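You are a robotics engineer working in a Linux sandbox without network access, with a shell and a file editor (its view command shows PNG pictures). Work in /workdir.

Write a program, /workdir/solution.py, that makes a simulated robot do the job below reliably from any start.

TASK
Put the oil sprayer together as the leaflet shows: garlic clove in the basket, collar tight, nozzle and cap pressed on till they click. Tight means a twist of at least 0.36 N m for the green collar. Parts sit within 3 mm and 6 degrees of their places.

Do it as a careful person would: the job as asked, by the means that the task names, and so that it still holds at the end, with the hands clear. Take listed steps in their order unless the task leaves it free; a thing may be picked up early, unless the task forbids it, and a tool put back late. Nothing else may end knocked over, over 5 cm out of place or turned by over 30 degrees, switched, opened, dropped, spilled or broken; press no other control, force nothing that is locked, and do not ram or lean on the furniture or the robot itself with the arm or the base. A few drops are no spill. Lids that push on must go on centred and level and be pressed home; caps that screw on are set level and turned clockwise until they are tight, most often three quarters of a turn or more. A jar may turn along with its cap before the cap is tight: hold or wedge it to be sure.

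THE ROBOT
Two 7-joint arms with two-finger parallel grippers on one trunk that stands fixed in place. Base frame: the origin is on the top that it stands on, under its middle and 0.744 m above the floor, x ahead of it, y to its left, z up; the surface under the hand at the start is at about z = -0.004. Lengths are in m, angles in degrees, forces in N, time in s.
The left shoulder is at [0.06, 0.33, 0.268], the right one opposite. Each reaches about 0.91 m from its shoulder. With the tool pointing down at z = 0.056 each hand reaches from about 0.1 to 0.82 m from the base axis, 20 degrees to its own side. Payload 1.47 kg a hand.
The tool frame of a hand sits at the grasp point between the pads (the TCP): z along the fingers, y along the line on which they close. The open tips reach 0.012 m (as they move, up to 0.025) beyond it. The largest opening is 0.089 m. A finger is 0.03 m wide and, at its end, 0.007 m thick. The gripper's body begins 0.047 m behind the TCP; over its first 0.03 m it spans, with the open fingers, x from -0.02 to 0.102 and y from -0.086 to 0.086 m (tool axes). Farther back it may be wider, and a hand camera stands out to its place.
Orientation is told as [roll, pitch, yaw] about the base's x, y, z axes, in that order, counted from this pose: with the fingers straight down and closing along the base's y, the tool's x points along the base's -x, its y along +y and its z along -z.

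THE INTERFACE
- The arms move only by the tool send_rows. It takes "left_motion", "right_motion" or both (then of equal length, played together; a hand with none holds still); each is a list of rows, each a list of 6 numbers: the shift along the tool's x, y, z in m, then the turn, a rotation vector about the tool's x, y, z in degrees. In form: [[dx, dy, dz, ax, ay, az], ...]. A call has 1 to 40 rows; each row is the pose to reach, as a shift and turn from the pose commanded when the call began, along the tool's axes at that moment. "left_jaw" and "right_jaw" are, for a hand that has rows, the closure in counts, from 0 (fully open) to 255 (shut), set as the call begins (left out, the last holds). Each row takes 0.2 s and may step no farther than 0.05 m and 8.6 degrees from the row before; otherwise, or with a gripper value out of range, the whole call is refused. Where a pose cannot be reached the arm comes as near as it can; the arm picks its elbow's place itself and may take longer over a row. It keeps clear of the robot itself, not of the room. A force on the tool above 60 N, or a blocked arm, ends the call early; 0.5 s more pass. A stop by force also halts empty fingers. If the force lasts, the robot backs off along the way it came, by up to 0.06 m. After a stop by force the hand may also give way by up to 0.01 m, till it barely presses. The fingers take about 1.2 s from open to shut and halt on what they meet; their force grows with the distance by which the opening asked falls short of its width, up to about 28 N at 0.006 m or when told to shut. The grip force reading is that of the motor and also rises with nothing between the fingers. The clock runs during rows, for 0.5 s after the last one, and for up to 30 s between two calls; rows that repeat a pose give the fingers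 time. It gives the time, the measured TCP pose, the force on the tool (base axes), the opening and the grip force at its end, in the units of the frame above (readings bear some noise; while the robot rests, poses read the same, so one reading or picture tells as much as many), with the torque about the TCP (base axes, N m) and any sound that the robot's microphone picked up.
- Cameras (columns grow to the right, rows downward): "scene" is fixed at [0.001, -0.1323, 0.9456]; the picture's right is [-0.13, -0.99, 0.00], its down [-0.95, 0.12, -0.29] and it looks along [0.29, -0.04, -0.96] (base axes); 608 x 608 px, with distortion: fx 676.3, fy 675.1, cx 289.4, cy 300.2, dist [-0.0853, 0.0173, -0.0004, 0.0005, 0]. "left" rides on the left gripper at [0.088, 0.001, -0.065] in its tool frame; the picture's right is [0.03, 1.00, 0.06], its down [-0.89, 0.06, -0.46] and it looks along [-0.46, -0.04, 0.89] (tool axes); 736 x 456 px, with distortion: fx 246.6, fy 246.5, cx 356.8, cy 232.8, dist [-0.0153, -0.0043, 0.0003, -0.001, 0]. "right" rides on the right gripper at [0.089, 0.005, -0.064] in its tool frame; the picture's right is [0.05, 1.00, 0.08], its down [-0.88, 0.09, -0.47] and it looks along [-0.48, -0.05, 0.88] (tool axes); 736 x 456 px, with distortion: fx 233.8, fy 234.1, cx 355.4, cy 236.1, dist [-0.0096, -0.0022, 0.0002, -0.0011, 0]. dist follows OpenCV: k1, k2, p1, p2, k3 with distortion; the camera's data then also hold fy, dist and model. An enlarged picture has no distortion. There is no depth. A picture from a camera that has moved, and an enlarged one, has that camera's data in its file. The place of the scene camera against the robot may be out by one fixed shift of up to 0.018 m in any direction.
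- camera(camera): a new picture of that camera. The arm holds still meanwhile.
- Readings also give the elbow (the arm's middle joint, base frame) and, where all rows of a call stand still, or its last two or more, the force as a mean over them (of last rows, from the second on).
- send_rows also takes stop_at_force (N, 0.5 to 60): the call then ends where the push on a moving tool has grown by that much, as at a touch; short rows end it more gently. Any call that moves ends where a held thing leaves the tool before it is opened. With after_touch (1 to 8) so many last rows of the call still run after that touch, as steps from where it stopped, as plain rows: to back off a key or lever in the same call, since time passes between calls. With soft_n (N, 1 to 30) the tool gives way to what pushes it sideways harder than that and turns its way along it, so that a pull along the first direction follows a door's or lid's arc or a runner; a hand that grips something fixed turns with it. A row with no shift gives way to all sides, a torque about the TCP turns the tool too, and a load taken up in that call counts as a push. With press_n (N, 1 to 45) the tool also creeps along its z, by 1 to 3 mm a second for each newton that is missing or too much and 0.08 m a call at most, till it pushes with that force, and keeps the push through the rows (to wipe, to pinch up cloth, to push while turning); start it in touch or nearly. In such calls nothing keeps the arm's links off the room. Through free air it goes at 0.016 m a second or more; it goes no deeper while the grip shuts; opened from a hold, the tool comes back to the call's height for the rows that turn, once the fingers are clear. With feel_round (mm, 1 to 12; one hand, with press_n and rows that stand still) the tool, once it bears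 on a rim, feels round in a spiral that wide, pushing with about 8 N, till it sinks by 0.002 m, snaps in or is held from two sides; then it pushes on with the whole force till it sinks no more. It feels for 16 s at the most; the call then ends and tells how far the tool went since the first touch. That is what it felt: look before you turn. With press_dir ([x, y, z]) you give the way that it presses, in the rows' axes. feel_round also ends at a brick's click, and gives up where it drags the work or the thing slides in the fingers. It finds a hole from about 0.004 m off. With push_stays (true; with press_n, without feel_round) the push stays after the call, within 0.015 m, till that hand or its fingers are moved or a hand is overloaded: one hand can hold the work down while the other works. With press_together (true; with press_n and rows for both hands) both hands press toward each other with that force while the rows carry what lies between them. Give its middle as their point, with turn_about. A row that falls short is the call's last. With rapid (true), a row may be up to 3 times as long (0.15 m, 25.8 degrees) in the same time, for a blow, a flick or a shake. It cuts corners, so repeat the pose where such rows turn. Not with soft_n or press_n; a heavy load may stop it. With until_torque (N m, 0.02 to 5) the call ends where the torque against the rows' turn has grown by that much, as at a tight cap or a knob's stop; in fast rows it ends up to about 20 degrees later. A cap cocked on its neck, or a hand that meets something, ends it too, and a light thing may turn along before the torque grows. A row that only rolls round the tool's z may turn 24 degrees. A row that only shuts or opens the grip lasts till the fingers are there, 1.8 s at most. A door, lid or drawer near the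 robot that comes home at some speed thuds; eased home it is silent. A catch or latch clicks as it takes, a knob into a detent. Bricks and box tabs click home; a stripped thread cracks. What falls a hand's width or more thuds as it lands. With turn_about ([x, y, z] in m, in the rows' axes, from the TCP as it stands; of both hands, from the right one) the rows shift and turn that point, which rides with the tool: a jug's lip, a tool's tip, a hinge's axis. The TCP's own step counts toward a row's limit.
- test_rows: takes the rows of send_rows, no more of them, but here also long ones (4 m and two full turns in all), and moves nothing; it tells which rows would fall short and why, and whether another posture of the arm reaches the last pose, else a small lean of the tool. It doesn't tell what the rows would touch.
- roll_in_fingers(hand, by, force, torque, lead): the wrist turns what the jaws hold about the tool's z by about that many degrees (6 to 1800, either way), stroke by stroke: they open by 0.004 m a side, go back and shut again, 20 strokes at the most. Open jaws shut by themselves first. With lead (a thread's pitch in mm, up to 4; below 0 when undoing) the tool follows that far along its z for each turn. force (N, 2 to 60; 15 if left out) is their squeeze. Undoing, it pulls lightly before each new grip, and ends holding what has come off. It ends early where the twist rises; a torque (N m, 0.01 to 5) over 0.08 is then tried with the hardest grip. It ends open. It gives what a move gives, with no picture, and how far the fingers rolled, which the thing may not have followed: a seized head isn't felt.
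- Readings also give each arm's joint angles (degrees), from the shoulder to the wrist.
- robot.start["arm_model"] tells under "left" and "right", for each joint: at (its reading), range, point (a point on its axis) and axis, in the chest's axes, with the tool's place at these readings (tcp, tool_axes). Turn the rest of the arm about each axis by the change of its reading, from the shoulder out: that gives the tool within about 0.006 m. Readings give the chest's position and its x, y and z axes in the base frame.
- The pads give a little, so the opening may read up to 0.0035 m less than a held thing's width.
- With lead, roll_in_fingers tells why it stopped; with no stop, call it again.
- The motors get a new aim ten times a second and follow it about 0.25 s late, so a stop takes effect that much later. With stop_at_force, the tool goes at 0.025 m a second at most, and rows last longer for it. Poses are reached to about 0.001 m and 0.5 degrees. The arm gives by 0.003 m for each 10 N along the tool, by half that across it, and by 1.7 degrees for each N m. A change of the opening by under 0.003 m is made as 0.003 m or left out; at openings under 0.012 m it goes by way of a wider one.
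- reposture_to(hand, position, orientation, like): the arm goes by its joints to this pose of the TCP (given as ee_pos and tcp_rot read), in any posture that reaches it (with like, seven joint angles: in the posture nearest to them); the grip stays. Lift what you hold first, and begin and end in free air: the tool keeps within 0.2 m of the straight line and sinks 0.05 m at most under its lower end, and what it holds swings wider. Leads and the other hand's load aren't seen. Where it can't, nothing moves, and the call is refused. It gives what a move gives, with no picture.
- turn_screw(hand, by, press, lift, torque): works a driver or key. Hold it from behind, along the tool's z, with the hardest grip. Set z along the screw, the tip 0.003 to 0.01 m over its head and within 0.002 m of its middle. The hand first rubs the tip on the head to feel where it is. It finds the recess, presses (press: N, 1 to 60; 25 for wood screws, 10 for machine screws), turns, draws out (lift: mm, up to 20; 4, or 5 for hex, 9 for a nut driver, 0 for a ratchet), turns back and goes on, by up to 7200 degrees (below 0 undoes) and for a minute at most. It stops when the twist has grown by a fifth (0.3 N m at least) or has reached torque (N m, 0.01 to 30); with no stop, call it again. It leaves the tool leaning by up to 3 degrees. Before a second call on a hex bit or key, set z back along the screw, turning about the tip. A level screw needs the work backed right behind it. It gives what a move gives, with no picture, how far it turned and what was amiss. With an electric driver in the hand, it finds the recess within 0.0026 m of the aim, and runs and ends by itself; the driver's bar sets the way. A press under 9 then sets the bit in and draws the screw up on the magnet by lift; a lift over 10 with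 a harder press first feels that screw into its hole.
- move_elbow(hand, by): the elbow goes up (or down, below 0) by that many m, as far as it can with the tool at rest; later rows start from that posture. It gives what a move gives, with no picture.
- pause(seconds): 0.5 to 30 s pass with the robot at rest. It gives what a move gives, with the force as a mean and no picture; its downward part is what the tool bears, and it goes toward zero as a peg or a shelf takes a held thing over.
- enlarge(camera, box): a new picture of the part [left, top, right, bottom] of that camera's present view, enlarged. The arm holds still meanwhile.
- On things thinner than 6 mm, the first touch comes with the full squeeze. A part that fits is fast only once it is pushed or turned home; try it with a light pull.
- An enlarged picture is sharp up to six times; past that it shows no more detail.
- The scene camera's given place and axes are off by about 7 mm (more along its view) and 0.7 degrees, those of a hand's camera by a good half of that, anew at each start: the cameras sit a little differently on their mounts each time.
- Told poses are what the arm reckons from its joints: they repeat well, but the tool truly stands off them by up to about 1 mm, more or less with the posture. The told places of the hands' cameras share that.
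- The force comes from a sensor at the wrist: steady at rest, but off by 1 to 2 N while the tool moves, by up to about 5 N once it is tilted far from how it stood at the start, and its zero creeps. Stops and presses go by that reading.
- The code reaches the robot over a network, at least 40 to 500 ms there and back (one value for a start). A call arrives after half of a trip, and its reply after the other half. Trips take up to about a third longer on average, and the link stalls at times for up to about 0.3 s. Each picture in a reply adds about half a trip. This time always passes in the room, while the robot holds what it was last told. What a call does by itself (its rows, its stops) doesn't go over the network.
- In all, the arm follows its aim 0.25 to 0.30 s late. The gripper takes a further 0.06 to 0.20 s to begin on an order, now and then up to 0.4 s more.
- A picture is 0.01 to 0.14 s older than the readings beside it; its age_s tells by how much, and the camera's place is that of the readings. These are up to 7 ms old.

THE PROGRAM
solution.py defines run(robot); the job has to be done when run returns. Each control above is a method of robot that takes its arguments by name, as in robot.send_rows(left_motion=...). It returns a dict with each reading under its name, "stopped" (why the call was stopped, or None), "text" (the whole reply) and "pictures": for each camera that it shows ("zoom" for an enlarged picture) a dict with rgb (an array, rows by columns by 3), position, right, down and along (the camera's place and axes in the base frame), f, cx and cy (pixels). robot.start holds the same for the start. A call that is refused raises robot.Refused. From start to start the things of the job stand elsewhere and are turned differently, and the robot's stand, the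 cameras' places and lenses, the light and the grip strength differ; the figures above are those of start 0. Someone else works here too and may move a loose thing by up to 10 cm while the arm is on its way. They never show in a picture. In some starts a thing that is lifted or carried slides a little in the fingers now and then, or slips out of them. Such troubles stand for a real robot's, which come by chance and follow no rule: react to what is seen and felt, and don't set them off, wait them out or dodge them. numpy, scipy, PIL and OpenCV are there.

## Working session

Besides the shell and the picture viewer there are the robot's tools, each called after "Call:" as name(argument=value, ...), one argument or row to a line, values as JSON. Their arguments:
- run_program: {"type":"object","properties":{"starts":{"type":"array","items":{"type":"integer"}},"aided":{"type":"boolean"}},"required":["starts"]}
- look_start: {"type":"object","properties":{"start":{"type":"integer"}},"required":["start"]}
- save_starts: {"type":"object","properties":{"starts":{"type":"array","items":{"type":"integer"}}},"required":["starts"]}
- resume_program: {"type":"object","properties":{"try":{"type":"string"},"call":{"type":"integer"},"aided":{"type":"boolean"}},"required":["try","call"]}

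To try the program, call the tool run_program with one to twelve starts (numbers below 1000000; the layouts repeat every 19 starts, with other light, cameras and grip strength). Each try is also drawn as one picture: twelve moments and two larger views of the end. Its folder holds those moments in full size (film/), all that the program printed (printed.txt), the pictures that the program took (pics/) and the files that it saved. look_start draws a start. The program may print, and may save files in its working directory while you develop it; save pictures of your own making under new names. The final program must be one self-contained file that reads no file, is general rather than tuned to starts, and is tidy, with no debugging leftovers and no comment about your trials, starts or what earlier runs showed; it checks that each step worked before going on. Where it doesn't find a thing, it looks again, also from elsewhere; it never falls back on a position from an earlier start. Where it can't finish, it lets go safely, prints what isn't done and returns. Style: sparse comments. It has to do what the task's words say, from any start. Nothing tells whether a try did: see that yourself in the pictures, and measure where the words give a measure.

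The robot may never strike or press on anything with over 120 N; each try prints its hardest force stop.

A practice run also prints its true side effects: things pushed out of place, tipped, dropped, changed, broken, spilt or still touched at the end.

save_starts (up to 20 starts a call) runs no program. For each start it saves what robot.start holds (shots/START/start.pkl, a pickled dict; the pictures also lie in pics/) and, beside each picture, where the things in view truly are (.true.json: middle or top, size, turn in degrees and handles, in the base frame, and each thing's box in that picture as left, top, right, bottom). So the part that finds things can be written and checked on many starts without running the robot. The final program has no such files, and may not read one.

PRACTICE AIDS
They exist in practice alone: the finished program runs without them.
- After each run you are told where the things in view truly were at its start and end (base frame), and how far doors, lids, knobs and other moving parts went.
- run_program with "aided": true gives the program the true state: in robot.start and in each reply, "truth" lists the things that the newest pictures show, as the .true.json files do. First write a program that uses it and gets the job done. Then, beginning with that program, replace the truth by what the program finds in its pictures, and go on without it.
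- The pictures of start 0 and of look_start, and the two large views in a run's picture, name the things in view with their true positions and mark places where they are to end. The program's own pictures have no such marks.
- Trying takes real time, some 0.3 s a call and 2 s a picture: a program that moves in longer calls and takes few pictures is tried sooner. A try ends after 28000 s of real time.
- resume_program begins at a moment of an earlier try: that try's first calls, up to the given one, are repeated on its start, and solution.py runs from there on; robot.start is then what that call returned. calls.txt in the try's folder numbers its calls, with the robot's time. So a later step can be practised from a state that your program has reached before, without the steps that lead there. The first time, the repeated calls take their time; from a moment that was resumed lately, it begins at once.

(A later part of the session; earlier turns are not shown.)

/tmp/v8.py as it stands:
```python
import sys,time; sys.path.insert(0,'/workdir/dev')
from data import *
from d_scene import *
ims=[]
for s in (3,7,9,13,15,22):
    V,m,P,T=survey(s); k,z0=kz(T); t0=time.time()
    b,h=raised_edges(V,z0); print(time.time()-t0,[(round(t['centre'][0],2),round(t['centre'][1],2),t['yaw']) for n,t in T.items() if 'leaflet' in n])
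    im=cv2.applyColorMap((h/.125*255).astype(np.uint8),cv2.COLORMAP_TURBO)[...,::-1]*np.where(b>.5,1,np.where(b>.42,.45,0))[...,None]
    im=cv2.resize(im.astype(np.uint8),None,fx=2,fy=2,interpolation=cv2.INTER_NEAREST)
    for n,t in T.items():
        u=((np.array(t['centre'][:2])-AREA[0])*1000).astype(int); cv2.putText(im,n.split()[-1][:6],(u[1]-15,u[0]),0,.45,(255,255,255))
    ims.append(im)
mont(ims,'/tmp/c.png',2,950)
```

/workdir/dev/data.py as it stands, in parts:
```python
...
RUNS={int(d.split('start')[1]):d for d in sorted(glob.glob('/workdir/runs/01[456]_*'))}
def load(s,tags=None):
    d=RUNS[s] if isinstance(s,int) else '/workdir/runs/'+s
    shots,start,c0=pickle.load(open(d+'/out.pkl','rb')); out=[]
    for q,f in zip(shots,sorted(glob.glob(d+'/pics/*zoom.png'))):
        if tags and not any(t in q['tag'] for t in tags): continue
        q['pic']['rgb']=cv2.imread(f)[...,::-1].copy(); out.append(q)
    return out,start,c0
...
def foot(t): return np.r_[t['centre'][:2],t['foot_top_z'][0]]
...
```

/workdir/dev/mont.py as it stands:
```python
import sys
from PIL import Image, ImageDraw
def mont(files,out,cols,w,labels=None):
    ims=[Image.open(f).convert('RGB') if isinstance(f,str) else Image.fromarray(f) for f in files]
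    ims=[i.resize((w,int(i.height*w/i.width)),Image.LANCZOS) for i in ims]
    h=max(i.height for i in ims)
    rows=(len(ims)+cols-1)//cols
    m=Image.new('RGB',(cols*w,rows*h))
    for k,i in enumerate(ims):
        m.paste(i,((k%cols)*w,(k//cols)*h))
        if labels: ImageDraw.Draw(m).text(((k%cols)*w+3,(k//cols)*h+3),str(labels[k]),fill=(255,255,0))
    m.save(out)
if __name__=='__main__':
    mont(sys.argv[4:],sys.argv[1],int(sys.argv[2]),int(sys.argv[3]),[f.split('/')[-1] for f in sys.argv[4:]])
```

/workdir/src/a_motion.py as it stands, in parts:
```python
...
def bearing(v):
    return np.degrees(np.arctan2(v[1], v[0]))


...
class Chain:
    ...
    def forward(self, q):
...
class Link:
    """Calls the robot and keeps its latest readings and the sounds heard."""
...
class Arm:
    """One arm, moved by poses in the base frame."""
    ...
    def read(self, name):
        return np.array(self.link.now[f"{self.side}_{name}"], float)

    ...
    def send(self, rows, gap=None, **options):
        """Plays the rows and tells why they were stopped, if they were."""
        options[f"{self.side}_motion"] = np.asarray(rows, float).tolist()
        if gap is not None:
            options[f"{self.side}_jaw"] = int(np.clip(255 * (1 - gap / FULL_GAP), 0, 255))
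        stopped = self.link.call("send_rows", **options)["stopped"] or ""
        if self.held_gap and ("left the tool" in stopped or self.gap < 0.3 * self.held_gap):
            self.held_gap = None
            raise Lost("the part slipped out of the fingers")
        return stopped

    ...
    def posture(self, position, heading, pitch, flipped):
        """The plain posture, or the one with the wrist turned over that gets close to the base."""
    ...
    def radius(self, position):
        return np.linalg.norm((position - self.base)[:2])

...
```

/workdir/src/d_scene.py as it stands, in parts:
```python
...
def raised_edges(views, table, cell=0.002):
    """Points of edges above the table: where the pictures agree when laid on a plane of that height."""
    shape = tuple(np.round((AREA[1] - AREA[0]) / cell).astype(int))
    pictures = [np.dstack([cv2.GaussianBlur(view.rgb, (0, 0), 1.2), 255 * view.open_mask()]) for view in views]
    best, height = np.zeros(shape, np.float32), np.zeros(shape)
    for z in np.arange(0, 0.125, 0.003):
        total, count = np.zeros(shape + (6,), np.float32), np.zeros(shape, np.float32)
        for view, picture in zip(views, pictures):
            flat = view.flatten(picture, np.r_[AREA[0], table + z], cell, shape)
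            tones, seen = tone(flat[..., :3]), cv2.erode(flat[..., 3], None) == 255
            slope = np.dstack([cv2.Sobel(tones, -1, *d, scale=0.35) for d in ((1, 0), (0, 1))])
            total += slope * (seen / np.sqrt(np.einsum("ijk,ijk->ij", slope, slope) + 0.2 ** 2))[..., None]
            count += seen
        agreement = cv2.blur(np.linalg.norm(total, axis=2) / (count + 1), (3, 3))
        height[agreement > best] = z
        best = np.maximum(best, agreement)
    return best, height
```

View /tmp/c.png

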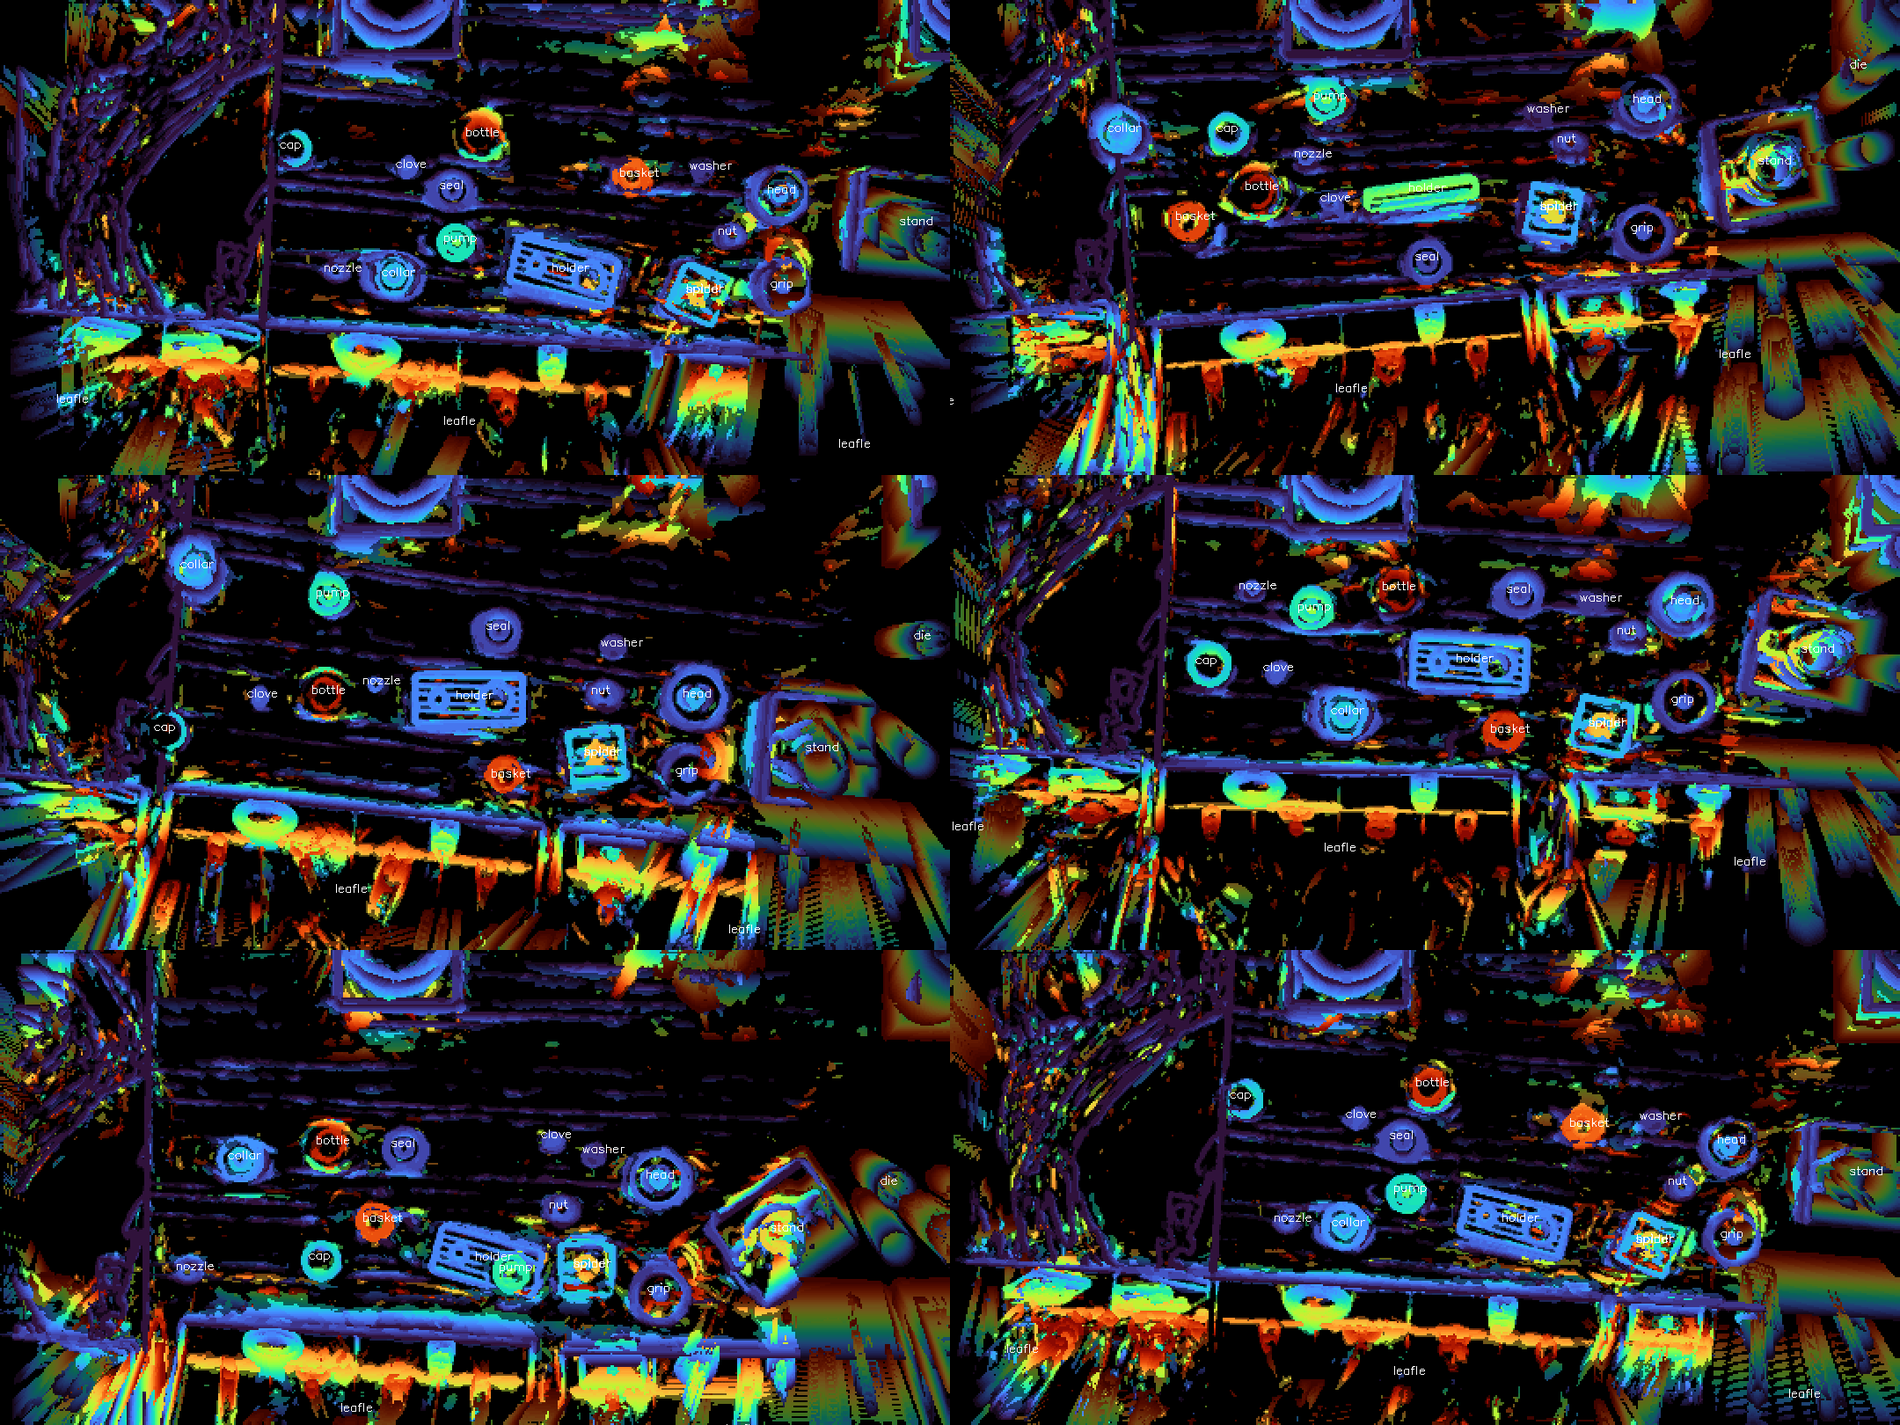

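```bash
cd /workdir && python - <<'E'
s=open('src/d_scene.py').read()
s=s.replace('''        total, count = np.zeros(shape + (6,), np.float32), np.zeros(shape, np.float32)
''','''        total, (own, count) = np.zeros(shape + (6,), np.float32), np.zeros((2,) + shape, np.float32)
''')
s=s.replace('''            total += slope * (seen / np.sqrt(np.einsum("ijk,ijk->ij", slope, slope) + 0.2 ** 2))[..., None]
''','''            power = np.einsum("ijk,ijk->ij", slope, slope)
            gain = seen / (power + 0.15 ** 2)
            total += slope * np.sqrt(gain)[..., None]
            own += power * gain
''')
s=s.replace('np.linalg.norm(total, axis=2) / (count + 1)','(np.sum(total ** 2, 2) - own) / (count * (count - 1) + 4)')
open('src/d_scene.py','w').write(s)
E
sed -i 's/np.where(b>.5,1,np.where(b>.42,.45,0))/(ndimage.binary_propagation((b>.56)\&(h>.008),mask=(b>.45)\&(h>.008)))/; s/,\[(round(t.*$/)/' /tmp/v8.py
export OMP_NUM_THREADS=1 OPENBLAS_NUM_THREADS=1; time python /tmp/v8.py
```

```text
2.8839643001556396
3.0026581287384033
3.2112972736358643
3.495455503463745
3.403759241104126
3.3889801502227783
real	0m20.897s
user	0m18.703s
sys	0m2.193s
```

View /tmp/c.png

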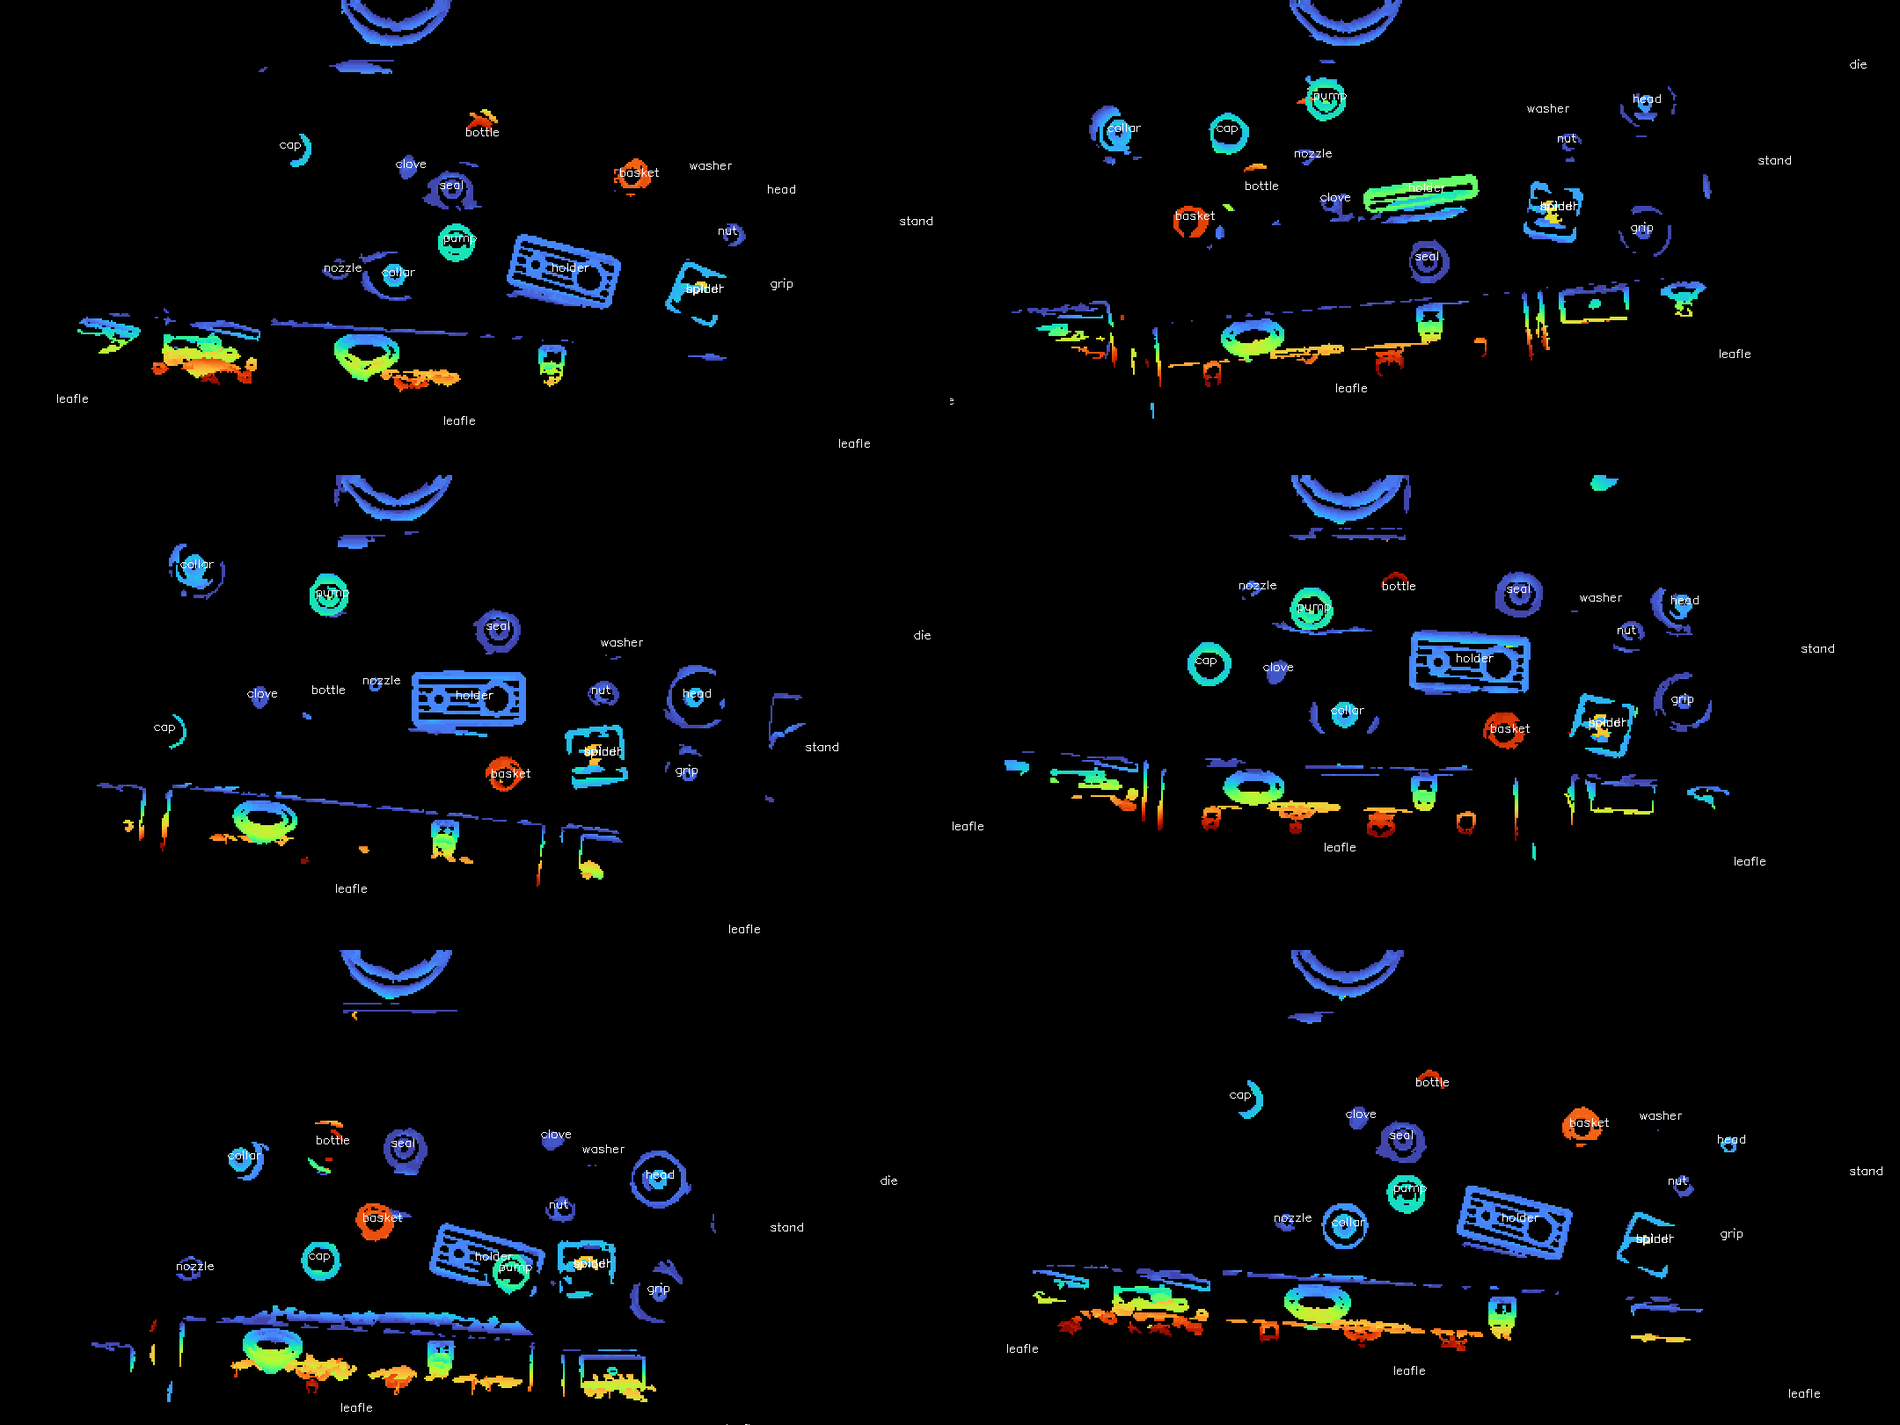

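```bash
cd /workdir
cat > /tmp/k1.py <<'E'
import sys,time; sys.path.insert(0,'/workdir/dev')
from data import *
from a_motion import *
shots,st,c0=pickle.load(open(RUNS[3]+'/out.pkl','rb'))
class R: start=st
r=Arm(Link(R),'right'); print(r.chain.low,r.chain.high); print(r.chain.forward(np.zeros(7))[2]-r.base, r.chain.forward(np.zeros(7))[0]-r.base)
for z in (.025,.12,.21):
  for rr in (.13,.16,.19,.23):
    o=''
    for h,p in ((0,0),(0,-15),(0,-30),(135,20)):
        q,mg=r.posture(r.base+[rr,0,z],h,p,False); o+=' | %s %3.0f'%(q[[1,3,4,5]].round().astype(int),mg)
    print(z,rr,o)
for s in sorted(RUNS)[:19]:
    T=pickle.load(open(RUNS[s]+'/out.pkl','rb'))[0][10]['truth']
    print('%2d'%s,' '.join('%s %.2f@%3.0f'%(n[:3],r.radius(foot(T[n])),bearing(foot(T[n])-r.base)) for n in 'bottle basket clove seal pump collar nozzle cap'.split()))
E
python /tmp/k1.py
```

```text
[-175. -116. -175.   -3. -175.  -95. -175.] [175. 118. 175. 181. 175. 178. 175.]
[[ 0.      0.      0.268 ]
 [ 0.      0.      0.268 ]
 [-0.0001 -0.      0.561 ]
 [ 0.0525 -0.      0.561 ]
 [-0.025   0.      0.9035]
 [-0.025   0.      0.9035]
 [-0.1009  0.      1.0005]] [-0.101   0.0001  1.1503]
0.025 0.13  | [-92 201   0  71] -20 | [-33 183   0  45]  -2 | [-13 171   0  52]  10 | [-30 182  14  46]  -1
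0.025 0.16  | [-46 191   0  35] -10 | [-23 178   0  41]   3 | [ -7 165   0  52]  16 | [-21 176  16  43]   5
0.025 0.19  | [-31 185   0  26]  -4 | [-16 172   0  39]   9 | [ -2 159   0  53]  22 | [-14 171  17  41]  10
0.025 0.23  | [-18 177   0  21]   4 | [ -8 164   0  39]  17 | [  4 151   0  55]  30 | [ -7 163  18  41]  16
0.12 0.13  | [-91 185   0  85]  -4 | [-57 175   0  77]   6 | [-34 165   0  79]  16 | [-55 175  10  78]   6
0.12 0.16  | [-73 182   0  71]  -1 | [-46 171   0  70]  10 | [-26 160   0  76]  21 | [-44 170  11  72]  11
0.12 0.19  | [-59 178   0  61]   3 | [-37 166   0  66]  15 | [-19 155   0  74]  26 | [-35 166  12  67]  15
0.12 0.23  | [-43 172   0  52]   9 | [-26 159   0  62]  22 | [-11 147   0  74]  34 | [-25 159  13  64]  22
0.21 0.13  | [-82 169   0  93]  12 | [-61 162   0  94]  19 | [-42 155   0  98]  26 | [-59 162   9  95]  19
0.21 0.16  | [-72 167   0  85]  14 | [-52 159   0  89]  22 | [-35 150   0  95]  31 | [-51 158  10  90]  23
0.21 0.19  | [-63 164   0  79]  17 | [-44 155   0  85]  26 | [-28 146   0  93]  35 | [-43 155  10  86]  24
0.21 0.23  | [-51 160   0  71]  21 | [-35 149   0  81]  32 | [-20 139   0  91]  42 | [-34 149  11  82]  26
 1 bot 0.24@ 47 bas 0.40@ 32 clo 0.24@ 20 sea 0.45@ 40 pum 0.30@ -5 col 0.32@ 26 noz 0.20@ -1 cap 0.30@ 10
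 2 bot 0.22@ 11 bas 0.40@ 23 clo 0.29@ 15 sea 0.32@ 44 pum 0.37@-11 col 0.37@  3 noz 0.27@ 34 cap 0.25@ -3
 3 bot 0.20@ 28 bas 0.35@ 51 clo 0.21@  4 sea 0.24@ 15 pum 0.30@ 13 col 0.33@ -0 noz 0.33@-12 cap 0.22@-32
 4 bot 0.20@ 42 bas 0.44@ 38 clo 0.33@ 51 sea 0.27@-14 pum 0.37@ 23 col 0.15@ 28 noz 0.26@  3 cap 0.29@ 17
 5 bot 0.16@ 14 bas 0.28@ 14 clo 0.39@ 25 sea 0.25@ 48 pum 0.35@ -3 col 0.19@-22 noz 0.25@-37 cap 0.26@ -6
 6 bot 0.24@ 52 bas 0.43@ 39 clo 0.25@ 26 sea 0.38@ 61 pum 0.19@ 25 col 0.26@-11 noz 0.29@  2 cap 0.14@ -5
 7 bot 0.26@-23 bas 0.32@-34 clo 0.25@ -3 sea 0.33@ 16 pum 0.13@-10 col 0.31@-57 noz 0.20@-13 cap 0.22@-38
 8 bot 0.36@-26 bas 0.32@ -0 clo 0.23@ 38 sea 0.15@ 14 pum 0.35@ 21 col 0.21@-40 noz 0.24@-20 cap 0.30@-15
 9 bot 0.28@-17 bas 0.38@ 19 clo 0.31@-30 sea 0.23@ 31 pum 0.17@-26 col 0.26@-61 noz 0.26@ -5 cap 0.41@-40
10 bot 0.23@ 17 bas 0.41@ 35 clo 0.43@ 29 sea 0.33@ 47 pum 0.30@ -5 col 0.34@-15 noz 0.22@-28 cap 0.17@ -5
11 bot 0.21@  1 bas 0.26@ 37 clo 0.36@  5 sea 0.35@-10 pum 0.31@  3 col 0.39@-30 noz 0.36@ 47 cap 0.24@-21
12 bot 0.31@  1 bas 0.28@ 47 clo 0.26@-39 sea 0.19@  6 pum 0.34@-15 col 0.41@-18 noz 0.26@-28 cap 0.38@  6
13 bot 0.16@ 20 bas 0.36@ 30 clo 0.26@-18 sea 0.25@ 52 pum 0.18@-13 col 0.29@ -1 noz 0.18@-36 cap 0.28@-34
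14 bot 0.24@ 40 bas 0.34@ 13 clo 0.33@-26 sea 0.33@  3 pum 0.31@ 56 col 0.23@ -6 noz 0.17@-13 cap 0.18@-39
15 bot 0.25@-18 bas 0.33@ -4 clo 0.29@ 37 sea 0.24@  2 pum 0.41@ 19 col 0.31@-35 noz 0.45@-32 cap 0.38@-13
16 bot 0.24@ 29 bas 0.29@ 45 clo 0.40@ 10 sea 0.26@  0 pum 0.42@ 27 col 0.26@-20 noz 0.31@-30 cap 0.35@-22
17 bot 0.28@ 39 bas 0.20@ -6 clo 0.33@ -6 sea 0.43@ 27 pum 0.39@ -2 col 0.33@-24 noz 0.22@ 15 cap 0.26@-19
18 bot 0.39@-29 bas 0.39@  2 clo 0.45@-10 sea 0.44@ 24 pum 0.43@ 14 col 0.26@-36 noz 0.28@-21 cap 0.21@ -4
19 bot 0.37@ 60 bas 0.26@ 50 clo 0.31@ -9 sea 0.19@  6 pum 0.28@ 28 col 0.28@ 14 noz 0.51@ 41 cap 0.16@-28
```

```bash
cd /workdir && ls runs | tail -22 | tr '\n' ' '; grep "'collar'" runs/015_start12/log.txt | tail -32 | cut -c1-260 | sed 's/send_rows //; s/q\[[^]]*\]//'; echo; grep -h "^check\|^screwed" runs/016_*/printed.txt | cut -c1-220 | sed 's/q\[[^]]*\]//'
```

```text
012_start12 013_start7 014_start1 014_start2 015_start3 015_start4 015_start5 015_start6 015_start7 015_start8 016_start10 016_start11 016_start12 016_start13 016_start14 016_start15 016_start16 016_start17 016_start18 016_start19 016_start22 016_start9 
check 96.0 294.6 r [286.8 -262.4 129.4] [-0.8 0.3 163.9] F[0.6 -0.2 0.5] T[-0.01 0.03 -0.16] g49.3  row 4 (right hand): the torque grew by the amount asked 
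check 95.0 296.3 r [286.6 -262.1 129.3] [-0.7 0.4 162.5] F[0.5 -0.3 0.5] T[0.00 0.00 -0.05] g49.3  row 4 (right hand): the torque grew by the amount asked 
screwed 1 0  asked; the commanded pose is now the measured one [ 0.    0.   -0.05] [  0.       0.     107.4643] 878
check 175.0 238.7 r [266.7 -327.7 134.0] [0.2 1.0 106.6] F[-1.2 0.9 -0.1] T[-0.06 -0.15 -0.11] g50.0  row 4 (right hand): the torque grew by the amount asked 
check 174.0 240.0 r [266.7 -327.6 133.9] [0.3 1.0 105.2] F[-0.8 0.4 -0.2] T[-0.02 -0.14 -0.05] g50.0  row 4 (right hand): the torque grew by the amount asked 
screwed 0 0  asked; the commanded pose is now the measured one [-0.02 -0.14 -0.05] [  1.0351   1.0351 107.6491] 677
check -98.0 289.3 r [365.5 -326.4 145.0] [0.0 0.2 -35.4] F[0.4 -0.1 0.1] T[0.00 0.03 0.05] g53.7   
check -113.0 293.1 r [365.5 -326.4 144.9] [0.0 0.2 -50.5] F[0.3 0.3 0.1] T[-0.22 -0.05 0.01] g53.7   
screwed 0 0  [-0.22 -0.05  0.01] [  0.       0.     108.4065] 694
check -60.0 259.4 r [209.7 -273.3 136.7] [-0.7 -0.3 54.2] F[-0.2 -0.1 0.4] T[0.13 0.04 -0.03] g53.3   
check -75.0 264.0 r [210.1 -273.1 136.6] [-0.6 -0.3 39.6] F[-1.4 -0.6 0.2] T[-0.11 -0.05 -0.02] g53.3   
screwed 0 0  [-0.11 -0.05 -0.02] [  0.9752   0.     108.2479] 632
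check -68.0 318.4 r [244.9 -175.3 141.1] [-0.2 0.0 0.4] F[0.8 -0.9 -0.5] T[0.03 -0.04 0.01] g52.8   
check -81.0 322.3 r [244.8 -175.4 141.1] [-0.2 0.0 -11.9] F[1.3 -1.0 -0.6] T[0.08 0.05 0.03] g52.8   {'right hand out of reach, approached as far as the arm can': "row 15 (row 15: the arm woul
screwed 0 0  [0.08 0.05 0.03] [  0.     0.   109.15] 737
check 4.0 244.4 r [301.4 -408.0 126.0] [-0.4 -0.5 -58.9] F[0.3 -0.6 0.4] T[0.03 0.06 -0.13] g48.8  row 10 (right hand): the torque grew by the amount asked 
check 2.0 245.9 r [301.1 -408.0 125.5] [-0.4 -0.4 -60.7] F[-0.1 -0.1 0.4] T[-0.04 -0.07 -0.05] g48.8  row 4 (right hand): the torque grew by the amount asked 
screwed 0 0  asked; the commanded pose is now the measured one [-0.04 -0.07 -0.05] [ -1.0536   1.0536 106.4107] 644
check -71.0 277.0 r [279.4 -149.6 140.0] [0.2 0.1 148.1] F[0.1 -0.2 0.6] T[0.02 -0.02 0.03] g51.5  row 4 (right hand): the torque grew by the amount asked 
check -72.0 278.4 r [279.0 -149.5 140.0] [0.1 0.1 147.1] F[0.4 -0.5 0.5] T[0.15 0.02 0.09] g51.5  row 4 (right hand): the torque grew by the amount asked 
screwed 0 0  asked; the commanded pose is now the measured one [0.15 0.02 0.09] [ -1.   0. 108.] 674
check 73.0 265.8 r [235.7 -235.9 130.2] [0.1 -0.5 120.7] F[0.3 0.3 0.1] T[-0.04 -0.06 -0.01] g48.2  row 4 (right hand): the torque grew by the amount asked 
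check 71.0 267.1 r [235.4 -235.9 130.2] [0.2 -0.5 119.5] F[0.1 0.3 0.0] T[-0.04 -0.04 -0.02] g48.2  row 4 (right hand): the torque grew by the amount asked 
screwed 0 0  asked; the commanded pose is now the measured one [-0.04 -0.04 -0.02] [  0.       0.     108.3455] 632
check -135.0 256.8 r [327.5 -414.1 131.4] [-0.1 0.1 -55.1] F[-1.0 0.0 0.9] T[-0.11 0.13 0.03] g50.0   
check -150.0 260.5 r [327.5 -414.1 131.3] [0.0 0.1 -70.0] F[-0.8 -0.1 0.0] T[-0.01 0.17 0.03] g50.0   
screwed 0 0  [-0.01  0.17  0.03] [  0.       0.     107.7391] 673grep: runs/015_start12/log.txt: No such file or directory
```

```bash
cd /workdir && grep "'nozzle'\|'cap'" runs/016_start17/log.txt | grep -v "enlarge\|test_rows" | cut -c1-260 | sed 's/send_rows //; s/q\[[^]]*\]//'; grep -h " down \| push " runs/01[56]_*/printed.txt | sed 's/.*asked/ & /; s/the force.*//' | sort | awk '{print}' | sed 's/down .*measured[a-z ]*/down T /' | cut -c1-130 | grep "^basket\|^seal\|^pump\|^collar" | sed 's/  */ /g' | cut -d']' -f1 | tr '\n' ';'
```

```text
141 (1.8) 289.6 r [340.1 -330.4 330.5] [0.0 -0.3 89.7] F[-0.3 -0.5 0.6] T[0.09 -0.04 0.00] g67.9    ('nozzle', [0.269, -0.273, 0.006], 59.0, 0)
142 (5.2) reposture_to 295.8 r [340.0 -329.6 329.8] [0.0 0.2 89.9] F[-0.2 -0.5 0.4] T[0.08 -0.03 0.00] g67.9    ('nozzle', [0.269, -0.273, 0.006], 59.0, 0)
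143 (2.0) 298.6 r [268.9 -273.5 210.6] [0.0 -0.1 30.3] F[-0.3 -0.3 0.5] T[0.05 -0.04 -0.01] g32.0    ('nozzle', [0.269, -0.273, 0.006], 59.0, 0)
146 (2.0) 301.6 r [268.7 -272.3 59.8] [0.0 0.1 29.9] F[-0.3 -0.3 0.5] T[0.04 -0.05 0.00] g32.0    ('nozzle', [0.269, -0.273, 0.006], 59.0, 0)
148 (1.8) 304.2 r [269.0 -272.5 26.9] [0.2 0.0 29.8] F[-0.3 -0.3 0.7] T[0.06 -0.03 0.00] g32.0    ('nozzle', [0.269, -0.273, 0.006], 59.0, 0)
149 (1.7) 305.8 r [268.9 -272.5 26.9] [0.1 0.0 29.8] F[-0.5 -0.2 0.5] T[0.04 -0.07 0.00] g15.6    ('nozzle', [0.269, -0.273, 0.006], 59.0, 0)
150 (4.2) 308.0 r [268.9 -273.8 210.4] [0.1 -0.2 29.8] F[-0.2 -0.2 0.1] T[0.04 -0.04 0.00] g15.6    ('nozzle', [0.268, -0.274, 0.189], 59.0, 0)
151 (5.2) 310.0 r [279.7 -149.2 210.1] [0.2 -0.1 29.8] F[-0.3 -0.3 0.3] T[0.05 -0.05 0.00] g15.6    ('nozzle', [0.279, -0.15, 0.189], 59.0, 0)
154 (6.0) 311.9 r [279.6 -149.6 189.2] [-0.2 0.2 30.2] F[-0.2 -0.4 0.4] T[0.06 -0.03 0.00] g15.6    ('nozzle', [0.279, -0.15, 0.168], 59.0, 0)
155 (6.2) 313.0 r [280.1 -148.7 188.9] [0.2 -0.2 30.3] F[-0.1 -0.5 0.3] T[0.08 -0.02 -0.01] g15.6    ('nozzle', [0.28, -0.149, 0.168], 59.0, 0)
156 (5.6) 314.0 r [279.7 -149.7 189.6] [-0.2 0.1 29.8] F[-0.2 -0.3 0.5] T[0.04 -0.03 -0.01] g15.6    ('nozzle', [0.279, -0.15, 0.169], 59.0, 0)
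157 (8.3) 315.5 r [280.4 -148.8 183.8] [-0.1 0.1 29.7] F[-0.1 0.3 2.4] T[0.08 -0.06 -0.01] g15.6  row 4 (right hand): touch  ('nozzle', [0.28, -0.15, 0.163], 59.0, 0)
158 (6.6) 316.6 r [279.8 -148.9 183.4] [0.2 -0.3 30.3] F[1.2 -0.2 5.9] T[0.03 -0.06 0.00] g15.6    ('nozzle', [0.279, -0.149, 0.162], 59.0, 0)
159 (6.0) 317.6 r [280.3 -148.7 182.7] [-0.1 0.0 29.8] F[-0.6 0.4 8.2] T[0.05 -0.05 -0.01] g15.6    ('nozzle', [0.28, -0.149, 0.162], 59.0, 0)
160 (5.5) 318.6 r [280.9 -148.5 182.2] [0.2 0.2 30.2] F[-1.9 -0.2 13.8] T[0.04 0.03 -0.01] g15.6    ('nozzle', [0.28, -0.149, 0.161], 59.0, 0)
161 (5.9) 319.6 r [280.7 -148.5 182.0] [0.1 0.1 30.2] F[-0.8 -0.3 16.1] T[0.03 0.00 -0.01] g15.6    ('nozzle', [0.28, -0.149, 0.161], 59.0, 0)
162 (5.4) 320.6 r [280.5 -148.4 181.7] [-0.1 -0.3 29.7] F[-0.9 -0.8 20.8] T[-0.01 -0.01 -0.01] g15.6    ('nozzle', [0.28, -0.149, 0.16], 59.0, 0)
163 (5.9) 321.6 r [280.8 -148.6 181.5] [0.0 0.2 29.8] F[-1.4 -0.3 25.9] T[0.01 0.01 -0.01] g15.6    ('nozzle', [0.28, -0.149, 0.16], 59.0, 0)
164 (5.8) 322.6 r [280.8 -148.5 180.2] [0.2 0.0 30.3] F[-1.8 -0.6 28.5] T[0.04 0.04 0.00] g15.6    ('nozzle', [0.28, -0.149, 0.159], 59.0, 0)
165 (6.5) 323.7 r [280.4 -148.4 179.9] [-0.3 -0.2 30.0] F[-0.6 -0.6 31.3] T[0.04 -0.03 -0.01] g15.6    ('nozzle', [0.28, -0.149, 0.159], 59.0, 0)
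166 (5.3) 324.7 r [280.8 -149.1 179.2] [0.2 -0.2 30.1] F[-1.0 -0.2 35.8] T[0.03 0.01 0.01] g15.6    ('nozzle', [0.28, -0.149, 0.158], 59.0, 0)
167 (6.2) 325.7 r [280.7 -148.7 174.7] [-0.3 0.2 29.8] F[-0.6 0.1 30.0] T[0.04 -0.02 -0.06] g15.6   {'heard': 'snap'} ('nozzle', [0.28, -0.149, 0.154], 59.0, 0)
168 (5.5) 326.7 r [277.6 -151.1 175.5] [0.0 0.5 30.0] F[0.2 0.0 0.3] T[0.04 -0.06 -0.01] g15.6    ('nozzle', [0.277, -0.152, 0.154], 59.0, 1)
169 (5.3) 328.1 r [277.6 -151.0 175.5] [0.0 0.5 30.0] F[-0.3 -0.1 0.4] T[0.03 -0.05 0.00] g31.6    ('nozzle', [0.28, -0.149, 0.154], 59.0, 2)
170 (1.1) 329.5 r [278.2 -151.2 225.9] [0.1 0.5 30.0] F[-0.4 -0.2 0.4] T[0.03 -0.07 -0.01] g31.6    ('nozzle', [0.28, -0.149, 0.154], 59.0, 2)
172 (1.9) 332.3 r [339.7 -330.0 329.2] [-0.1 -0.3 90.0] F[-0.4 -0.1 0.3] T[0.03 -0.06 -0.01] g31.6    ('cap', [0.309, -0.415, 0.017], -115.0, 0)
173 (3.2) reposture_to 337.0 r [339.8 -330.0 329.8] [-0.1 0.2 90.0] F[-0.4 -0.1 0.2] T[0.02 -0.05 0.00] g31.6    ('cap', [0.309, -0.415, 0.017], -115.0, 0)
174 (2.1) 340.0 r [309.1 -414.2 209.3] [-0.3 -0.2 165.2] F[-0.5 -0.3 0.4] T[0.05 -0.08 0.00] g58.9    ('cap', [0.309, -0.415, 0.017], -115.0, 0)
177 (1.3) 342.4 r [308.8 -415.6 81.6] [0.2 0.1 164.6] F[-0.3 -0.3 0.3] T[0.06 -0.06 0.00] g58.9    ('cap', [0.309, -0.415, 0.017], -115.0, 0)
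179 (1.8) 345.4 r [309.4 -415.0 35.1] [-0.2 -0.1 165.1] F[-0.4 -0.2 0.4] T[0.04 -0.08 0.00] g58.9    ('cap', [0.309, -0.415, 0.017], -115.0, 0)
180 (1.8) 347.0 r [309.4 -415.1 35.1] [-0.2 -0.1 165.1] F[-0.5 -0.1 0.6] T[0.02 -0.08 -0.01] g41.3    ('cap', [0.309, -0.415, 0.017], -115.0, 0)
181 (3.7) 349.2 r [308.4 -414.1 225.2] [-0.2 -0.1 165.2] F[-0.2 -0.5 0.0] T[0.09 -0.04 0.00] g41.3    ('cap', [0.308, -0.414, 0.208], -115.0, 0)
182 (4.2) 351.9 r [281.1 -150.3 224.3] [0.2 -0.1 165.0] F[-0.3 -0.1 0.0] T[0.03 -0.05 0.00] g41.3    ('cap', [0.281, -0.15, 0.206], -115.0, 0)
185 (1.8) 353.7 r [281.5 -149.6 204.9] [-0.2 0.2 165.0] F[-0.7 -0.4 0.2] T[0.06 -0.10 -0.01] g41.3    ('cap', [0.281, -0.15, 0.187], -115.0, 0)
186 (1.5) 354.7 r [281.7 -149.5 204.5] [-0.2 0.2 165.1] F[-0.4 -0.3 0.2] T[0.05 -0.06 -0.01] g41.3    ('cap', [0.281, -0.15, 0.187], -115.0, 0)
187 (1.8) 355.7 r [280.7 -149.5 203.4] [0.4 -0.3 165.1] F[-0.2 -0.4 0.1] T[0.07 -0.05 -0.02] g41.3    ('cap', [0.28, -0.15, 0.186], -115.0, 1)
188 (7.7) 358.4 r [280.9 -148.9 169.7] [-0.1 0.1 165.1] F[-0.4 -0.8 1.3] T[0.02 -0.07 -0.01] g41.3  row 8 (right hand): touch  ('cap', [0.281, -0.149, 0.152], -115.0, 0)
189 (6.8) 359.3 r [281.3 -148.7 169.6] [-0.1 0.2 164.6] F[-1.1 -1.5 4.8] T[0.00 -0.01 0.00] g41.3    ('cap', [0.281, -0.149, 0.152], -116.0, 0)
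190 (6.1) 360.3 r [281.4 -148.8 169.5] [-0.2 -0.2 165.1] F[-1.1 -2.0 8.1] T[-0.03 -0.06 0.00] g41.3    ('cap', [0.281, -0.149, 0.152], -115.0, 0)
191 (6.1) 361.4 r [281.5 -148.5 168.4] [0.1 0.0 165.1] F[-1.7 -2.2 10.3] T[0.02 0.04 0.01] g41.3   {'heard': 'snap'} ('cap', [0.281, -0.149, 0.151], -115.0, 0)
192 (5.8) 362.3 r [279.9 -148.8 168.4] [0.0 0.2 165.0] F[1.4 -0.1 2.7] T[0.14 -0.20 -0.04] g41.3    ('cap', [0.279, -0.149, 0.151], -115.0, 0)
193 (4.7) 363.7 r [279.2 -149.5 167.3] [0.4 -0.1 165.0] F[-0.4 -0.2 0.2] T[0.04 -0.07 0.00] g58.5    ('cap', [0.28, -0.15, 0.151], -115.0, 0)
194 (0.9) 365.1 r [279.4 -149.6 218.1] [0.3 -0.1 165.0] F[-0.3 -0.2 0.2] T[0.04 -0.05 -0.01] g58.5    ('cap', [0.28, -0.15, 0.151], -115.0, 0)
basket down row's line, as far along as the tool got [ 0. 0. 102.7627;basket down row's line, as far along as the tool got [ 0. -1. 3.3559;basket down row's line, as far along as the tool got [ 1. -1. 3.4068;basket down row's line, as far along as the tool got [ 1. -1. 3.7119;basket down row's line, as far along as the tool got [-1. 0. 3.1186;basket down row's line, as far along as the tool got [-1. 1. 3.6441;basket down row's line, as far along as the tool got [0. 0. 2.9322;basket down row's line, as far along as the tool got [0. 0. 4.7119;basket down row's line, as far along as the tool got [0. 1. 5.4746;basket down row's line, as far along as the tool got [0. 2. 5.7627;basket down row's line, as far along as the tool got [0. 0. 5.;basket down row's line, as far along as the tool got [0. 1. 5.;basket down row's line, as far along as the tool got [0. 2. 4.;basket down row's line, as far along as the tool got [1. 0. 4.9492;basket down row's line, as far along as the tool got [1. 1. 3.7627;basket down row's line, as far along as the tool got [1. 0. 5.;collar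 down [ 0. 0. -1.0085;collar down [ 0. 0. -1.9746;collar down [ 1. -1. -2.0678;collar down [-1. 0. -2.0339;collar down row's line, as far along as the tool got [ 0. 0. -2.0508;collar down row's line, as far along as the tool got [ 0. -1. 0.0763;collar down row's line, as far along as the tool got [ 0. -1. -1.0254;collar down row's line, as far along as the tool got [ 0. 1. -1.;collar down row's line, as far along as the tool got [ 1. 0. -0.0508;collar down row's line, as far along as the tool got [-1. -1. -0.9576;collar down row's line, as far along as the tool got [-1. 0. -2.;collar down row's line, as far along as the tool got [0. 1. 0.0169;pump down [0. 0. 0.3729;pump down [0. 0. 0.;pump down row's line, as far along as the tool got [ 0. 0. -0.5593;pump down row's line, as far along as the tool got [ 0. 0. -0.6441;pump down row's line, as far along as the tool got [ 0. 0. -1.2712;pump down row's line, as far along as the tool got [ 0. 1. -0.0847;pump down row's line, as far along as the tool got [ 0. -1. -0.4576;pump down row's line, as far along as the tool got [-1. 0. -0.1864;pump down row's line, as far along as the tool got [-1. 1. -0.6271;pump down row's line, as far along as the tool got [0. 1. 0.1864;pump down row's line, as far along as the tool got [0. 1. 0.5424;pump down row's line, as far along as the tool got [1. 1. 0.8305;pump down row's line, as far along as the tool got [1. 0. 0.;seal down row's line, as far along as the tool got [ 0. -1. -0.1525;seal down row's line, as far along as the tool got [ 1. 0. -0.0254;seal down row's line, as far along as the tool got [-1. 1. 1.0508;seal down row's line, as far along as the tool got [0. 0. 1.2288;seal down row's line, as far along as the tool got [0. 0. 2.8983;seal down row's line, as far along as the tool got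 [0. 0. 4.8475;seal down row's line, as far along as the tool got [0. 0. 3.;seal down row's line, as far along as the tool got [0. 0. 6.;seal down row's line, as far along as the tool got [1. 0. 1.0508;seal down row's line, as far along as the tool got [1. 0. 1.0763;seal down row's line, as far along as the tool got [1. 0. 1.9237;seal down row's line, as far along as the tool got [1. 0. 2.7966;seal down row's line, as far along as the tool got [1. 0. 7.1271;
```

Call:
save_starts(
  starts=[34,53,72,91,110,26,45,64,20,21,23,24,25,27,28,29,30,31,32,33],
)

```text
shots/34: start.pkl, pics/000_scene.true.json, pics/000_right.true.json, pics/000_left.true.json
shots/53: start.pkl, pics/000_scene.true.json, pics/000_right.true.json, pics/000_left.true.json
shots/72: start.pkl, pics/000_scene.true.json, pics/000_right.true.json, pics/000_left.true.json
shots/91: start.pkl, pics/000_scene.true.json, pics/000_right.true.json, pics/000_left.true.json
shots/110: start.pkl, pics/000_scene.true.json, pics/000_right.true.json, pics/000_left.true.json
shots/26: start.pkl, pics/000_scene.true.json, pics/000_right.true.json, pics/000_left.true.json
shots/45: start.pkl, pics/000_scene.true.json, pics/000_right.true.json, pics/000_left.true.json
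shots/64: start.pkl, pics/000_scene.true.json, pics/000_right.true.json, pics/000_left.true.json
shots/20: start.pkl, pics/000_scene.true.json, pics/000_right.true.json, pics/000_left.true.json
shots/21: start.pkl, pics/000_scene.true.json, pics/000_right.true.json, pics/000_left.true.json
shots/23: start.pkl, pics/000_scene.true.json, pics/000_right.true.json, pics/000_left.true.json
shots/24: start.pkl, pics/000_scene.true.json, pics/000_right.true.json, pics/000_left.true.json
shots/25: start.pkl, pics/000_scene.true.json, pics/000_right.true.json, pics/000_left.true.json
shots/27: start.pkl, pics/000_scene.true.json, pics/000_right.true.json, pics/000_left.true.json
shots/28: start.pkl, pics/000_scene.true.json, pics/000_right.true.json, pics/000_left.true.json
shots/29: start.pkl, pics/000_scene.true.json, pics/000_right.true.json, pics/000_left.true.json
shots/30: start.pkl, pics/000_scene.true.json, pics/000_right.true.json, pics/000_left.true.json
shots/31: start.pkl, pics/000_scene.true.json, pics/000_right.true.json, pics/000_left.true.json
shots/32: start.pkl, pics/000_scene.true.json, pics/000_right.true.json, pics/000_left.true.json
shots/33: start.pkl, pics/000_scene.true.json, pics/000_right.true.json, pics/000_left.true.json
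```

```bash
cd /workdir && cat > /tmp/s1.py <<'E'
import json,glob,sys
N=['garlic oil bottle','infuser basket','peeled garlic clove','blue seal','white pump','green collar','green nozzle','steel cap','pump holder']
def tr(s):
    T={}
    for f in glob.glob(f'shots/{s}/pics/*.true.json'):
        j=json.load(open(f)); j=j if isinstance(j,list) else [v for v in j.values() if isinstance(v,list)][0]
        for t in j: T[t['name']]=t
    return T
for s in (15,34,53,72,91,110,7,26,45,64):
    T=tr(s); print(s,' '.join('%s(%3.0f,%4.0f,%2.0f)'%(n.split()[-1][:3],T[n]['centre'][0]*1e3,T[n]['centre'][1]*1e3,T[n]['foot_top_z'][0]*1e3) for n in N if n in T))
for d in glob.glob('shots/*'):
    T=tr(d.split('/')[1])
    for n in N:
        if n in T and T[n]['tilt']>1: print(d,n,T[n]['tilt'],T[n]['size'])
E
python /tmp/s1.py
```

```text
15 bot(301,-407,-9) bas(388,-354,-9) clo(294,-151,-9) sea(304,-321,-9) pum(444,-199,-4) col(317,-507,-9) noz(443,-566,-9) cap(431,-415,-9)
34 bot(301,-407,-9) bas(388,-354,-9) clo(294,-151,-9) sea(304,-321,-9) pum(444,-199,-4) col(317,-507,-9) noz(443,-566,-9) cap(431,-415,-9)
53 bot(301,-407,-9) bas(388,-354,-9) clo(294,-151,-9) sea(304,-321,-9) pum(444,-199,-4) col(317,-507,-9) noz(443,-566,-9) cap(431,-415,-9)
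72 bot(301,-407,-9) bas(388,-354,-9) clo(294,-151,-9) sea(304,-321,-9) pum(444,-199,-4) col(317,-507,-9) noz(443,-566,-9) cap(431,-415,-9)
91 bot(301,-407,-9) bas(388,-354,-9) clo(294,-151,-9) sea(304,-321,-9) pum(444,-199,-4) col(317,-507,-9) noz(443,-566,-9) cap(431,-415,-9)
110 bot(301,-407,-9) bas(388,-354,-9) clo(294,-151,-9) sea(304,-321,-9) pum(444,-199,-4) col(317,-507,-9) noz(443,-566,-9) cap(431,-415,-9) hol(432,-226,-9)
7 bot(296,-433,-8) bas(353,-513,-8) clo(361,-334,-8) sea(375,-237,-8) pum(185,-360,-8) col(229,-587,-8) noz(258,-375,-8) cap(229,-463,-8)
26 bot(296,-433,-8) bas(353,-513,-8) clo(361,-334,-8) sea(375,-238,-8) pum(185,-360,-8) col(229,-587,-8) noz(258,-375,-8) cap(229,-463,-8) hol(298,-245,-8)
45 bot(296,-433,-8) bas(353,-513,-8) clo(361,-334,-8) sea(375,-237,-8) pum(185,-360,-8) col(229,-587,-8) noz(258,-375,-8) cap(229,-463,-8)
64 bot(296,-433,-8) bas(353,-513,-8) clo(361,-334,-8) sea(375,-237,-8) pum(185,-360,-8) col(229,-587,-8) noz(258,-375,-8) cap(229,-463,-8) hol(298,-245,-8)
shots/64 pump holder 90 [0.127, 0.056, 0.022]
shots/26 pump holder 90 [0.127, 0.056, 0.022]
shots/25 pump holder 180 [0.125, 0.055, 0.022]
shots/6 pump holder 180 [0.125, 0.055, 0.022]
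shots/16 pump holder 90 [0.129, 0.057, 0.022]
```

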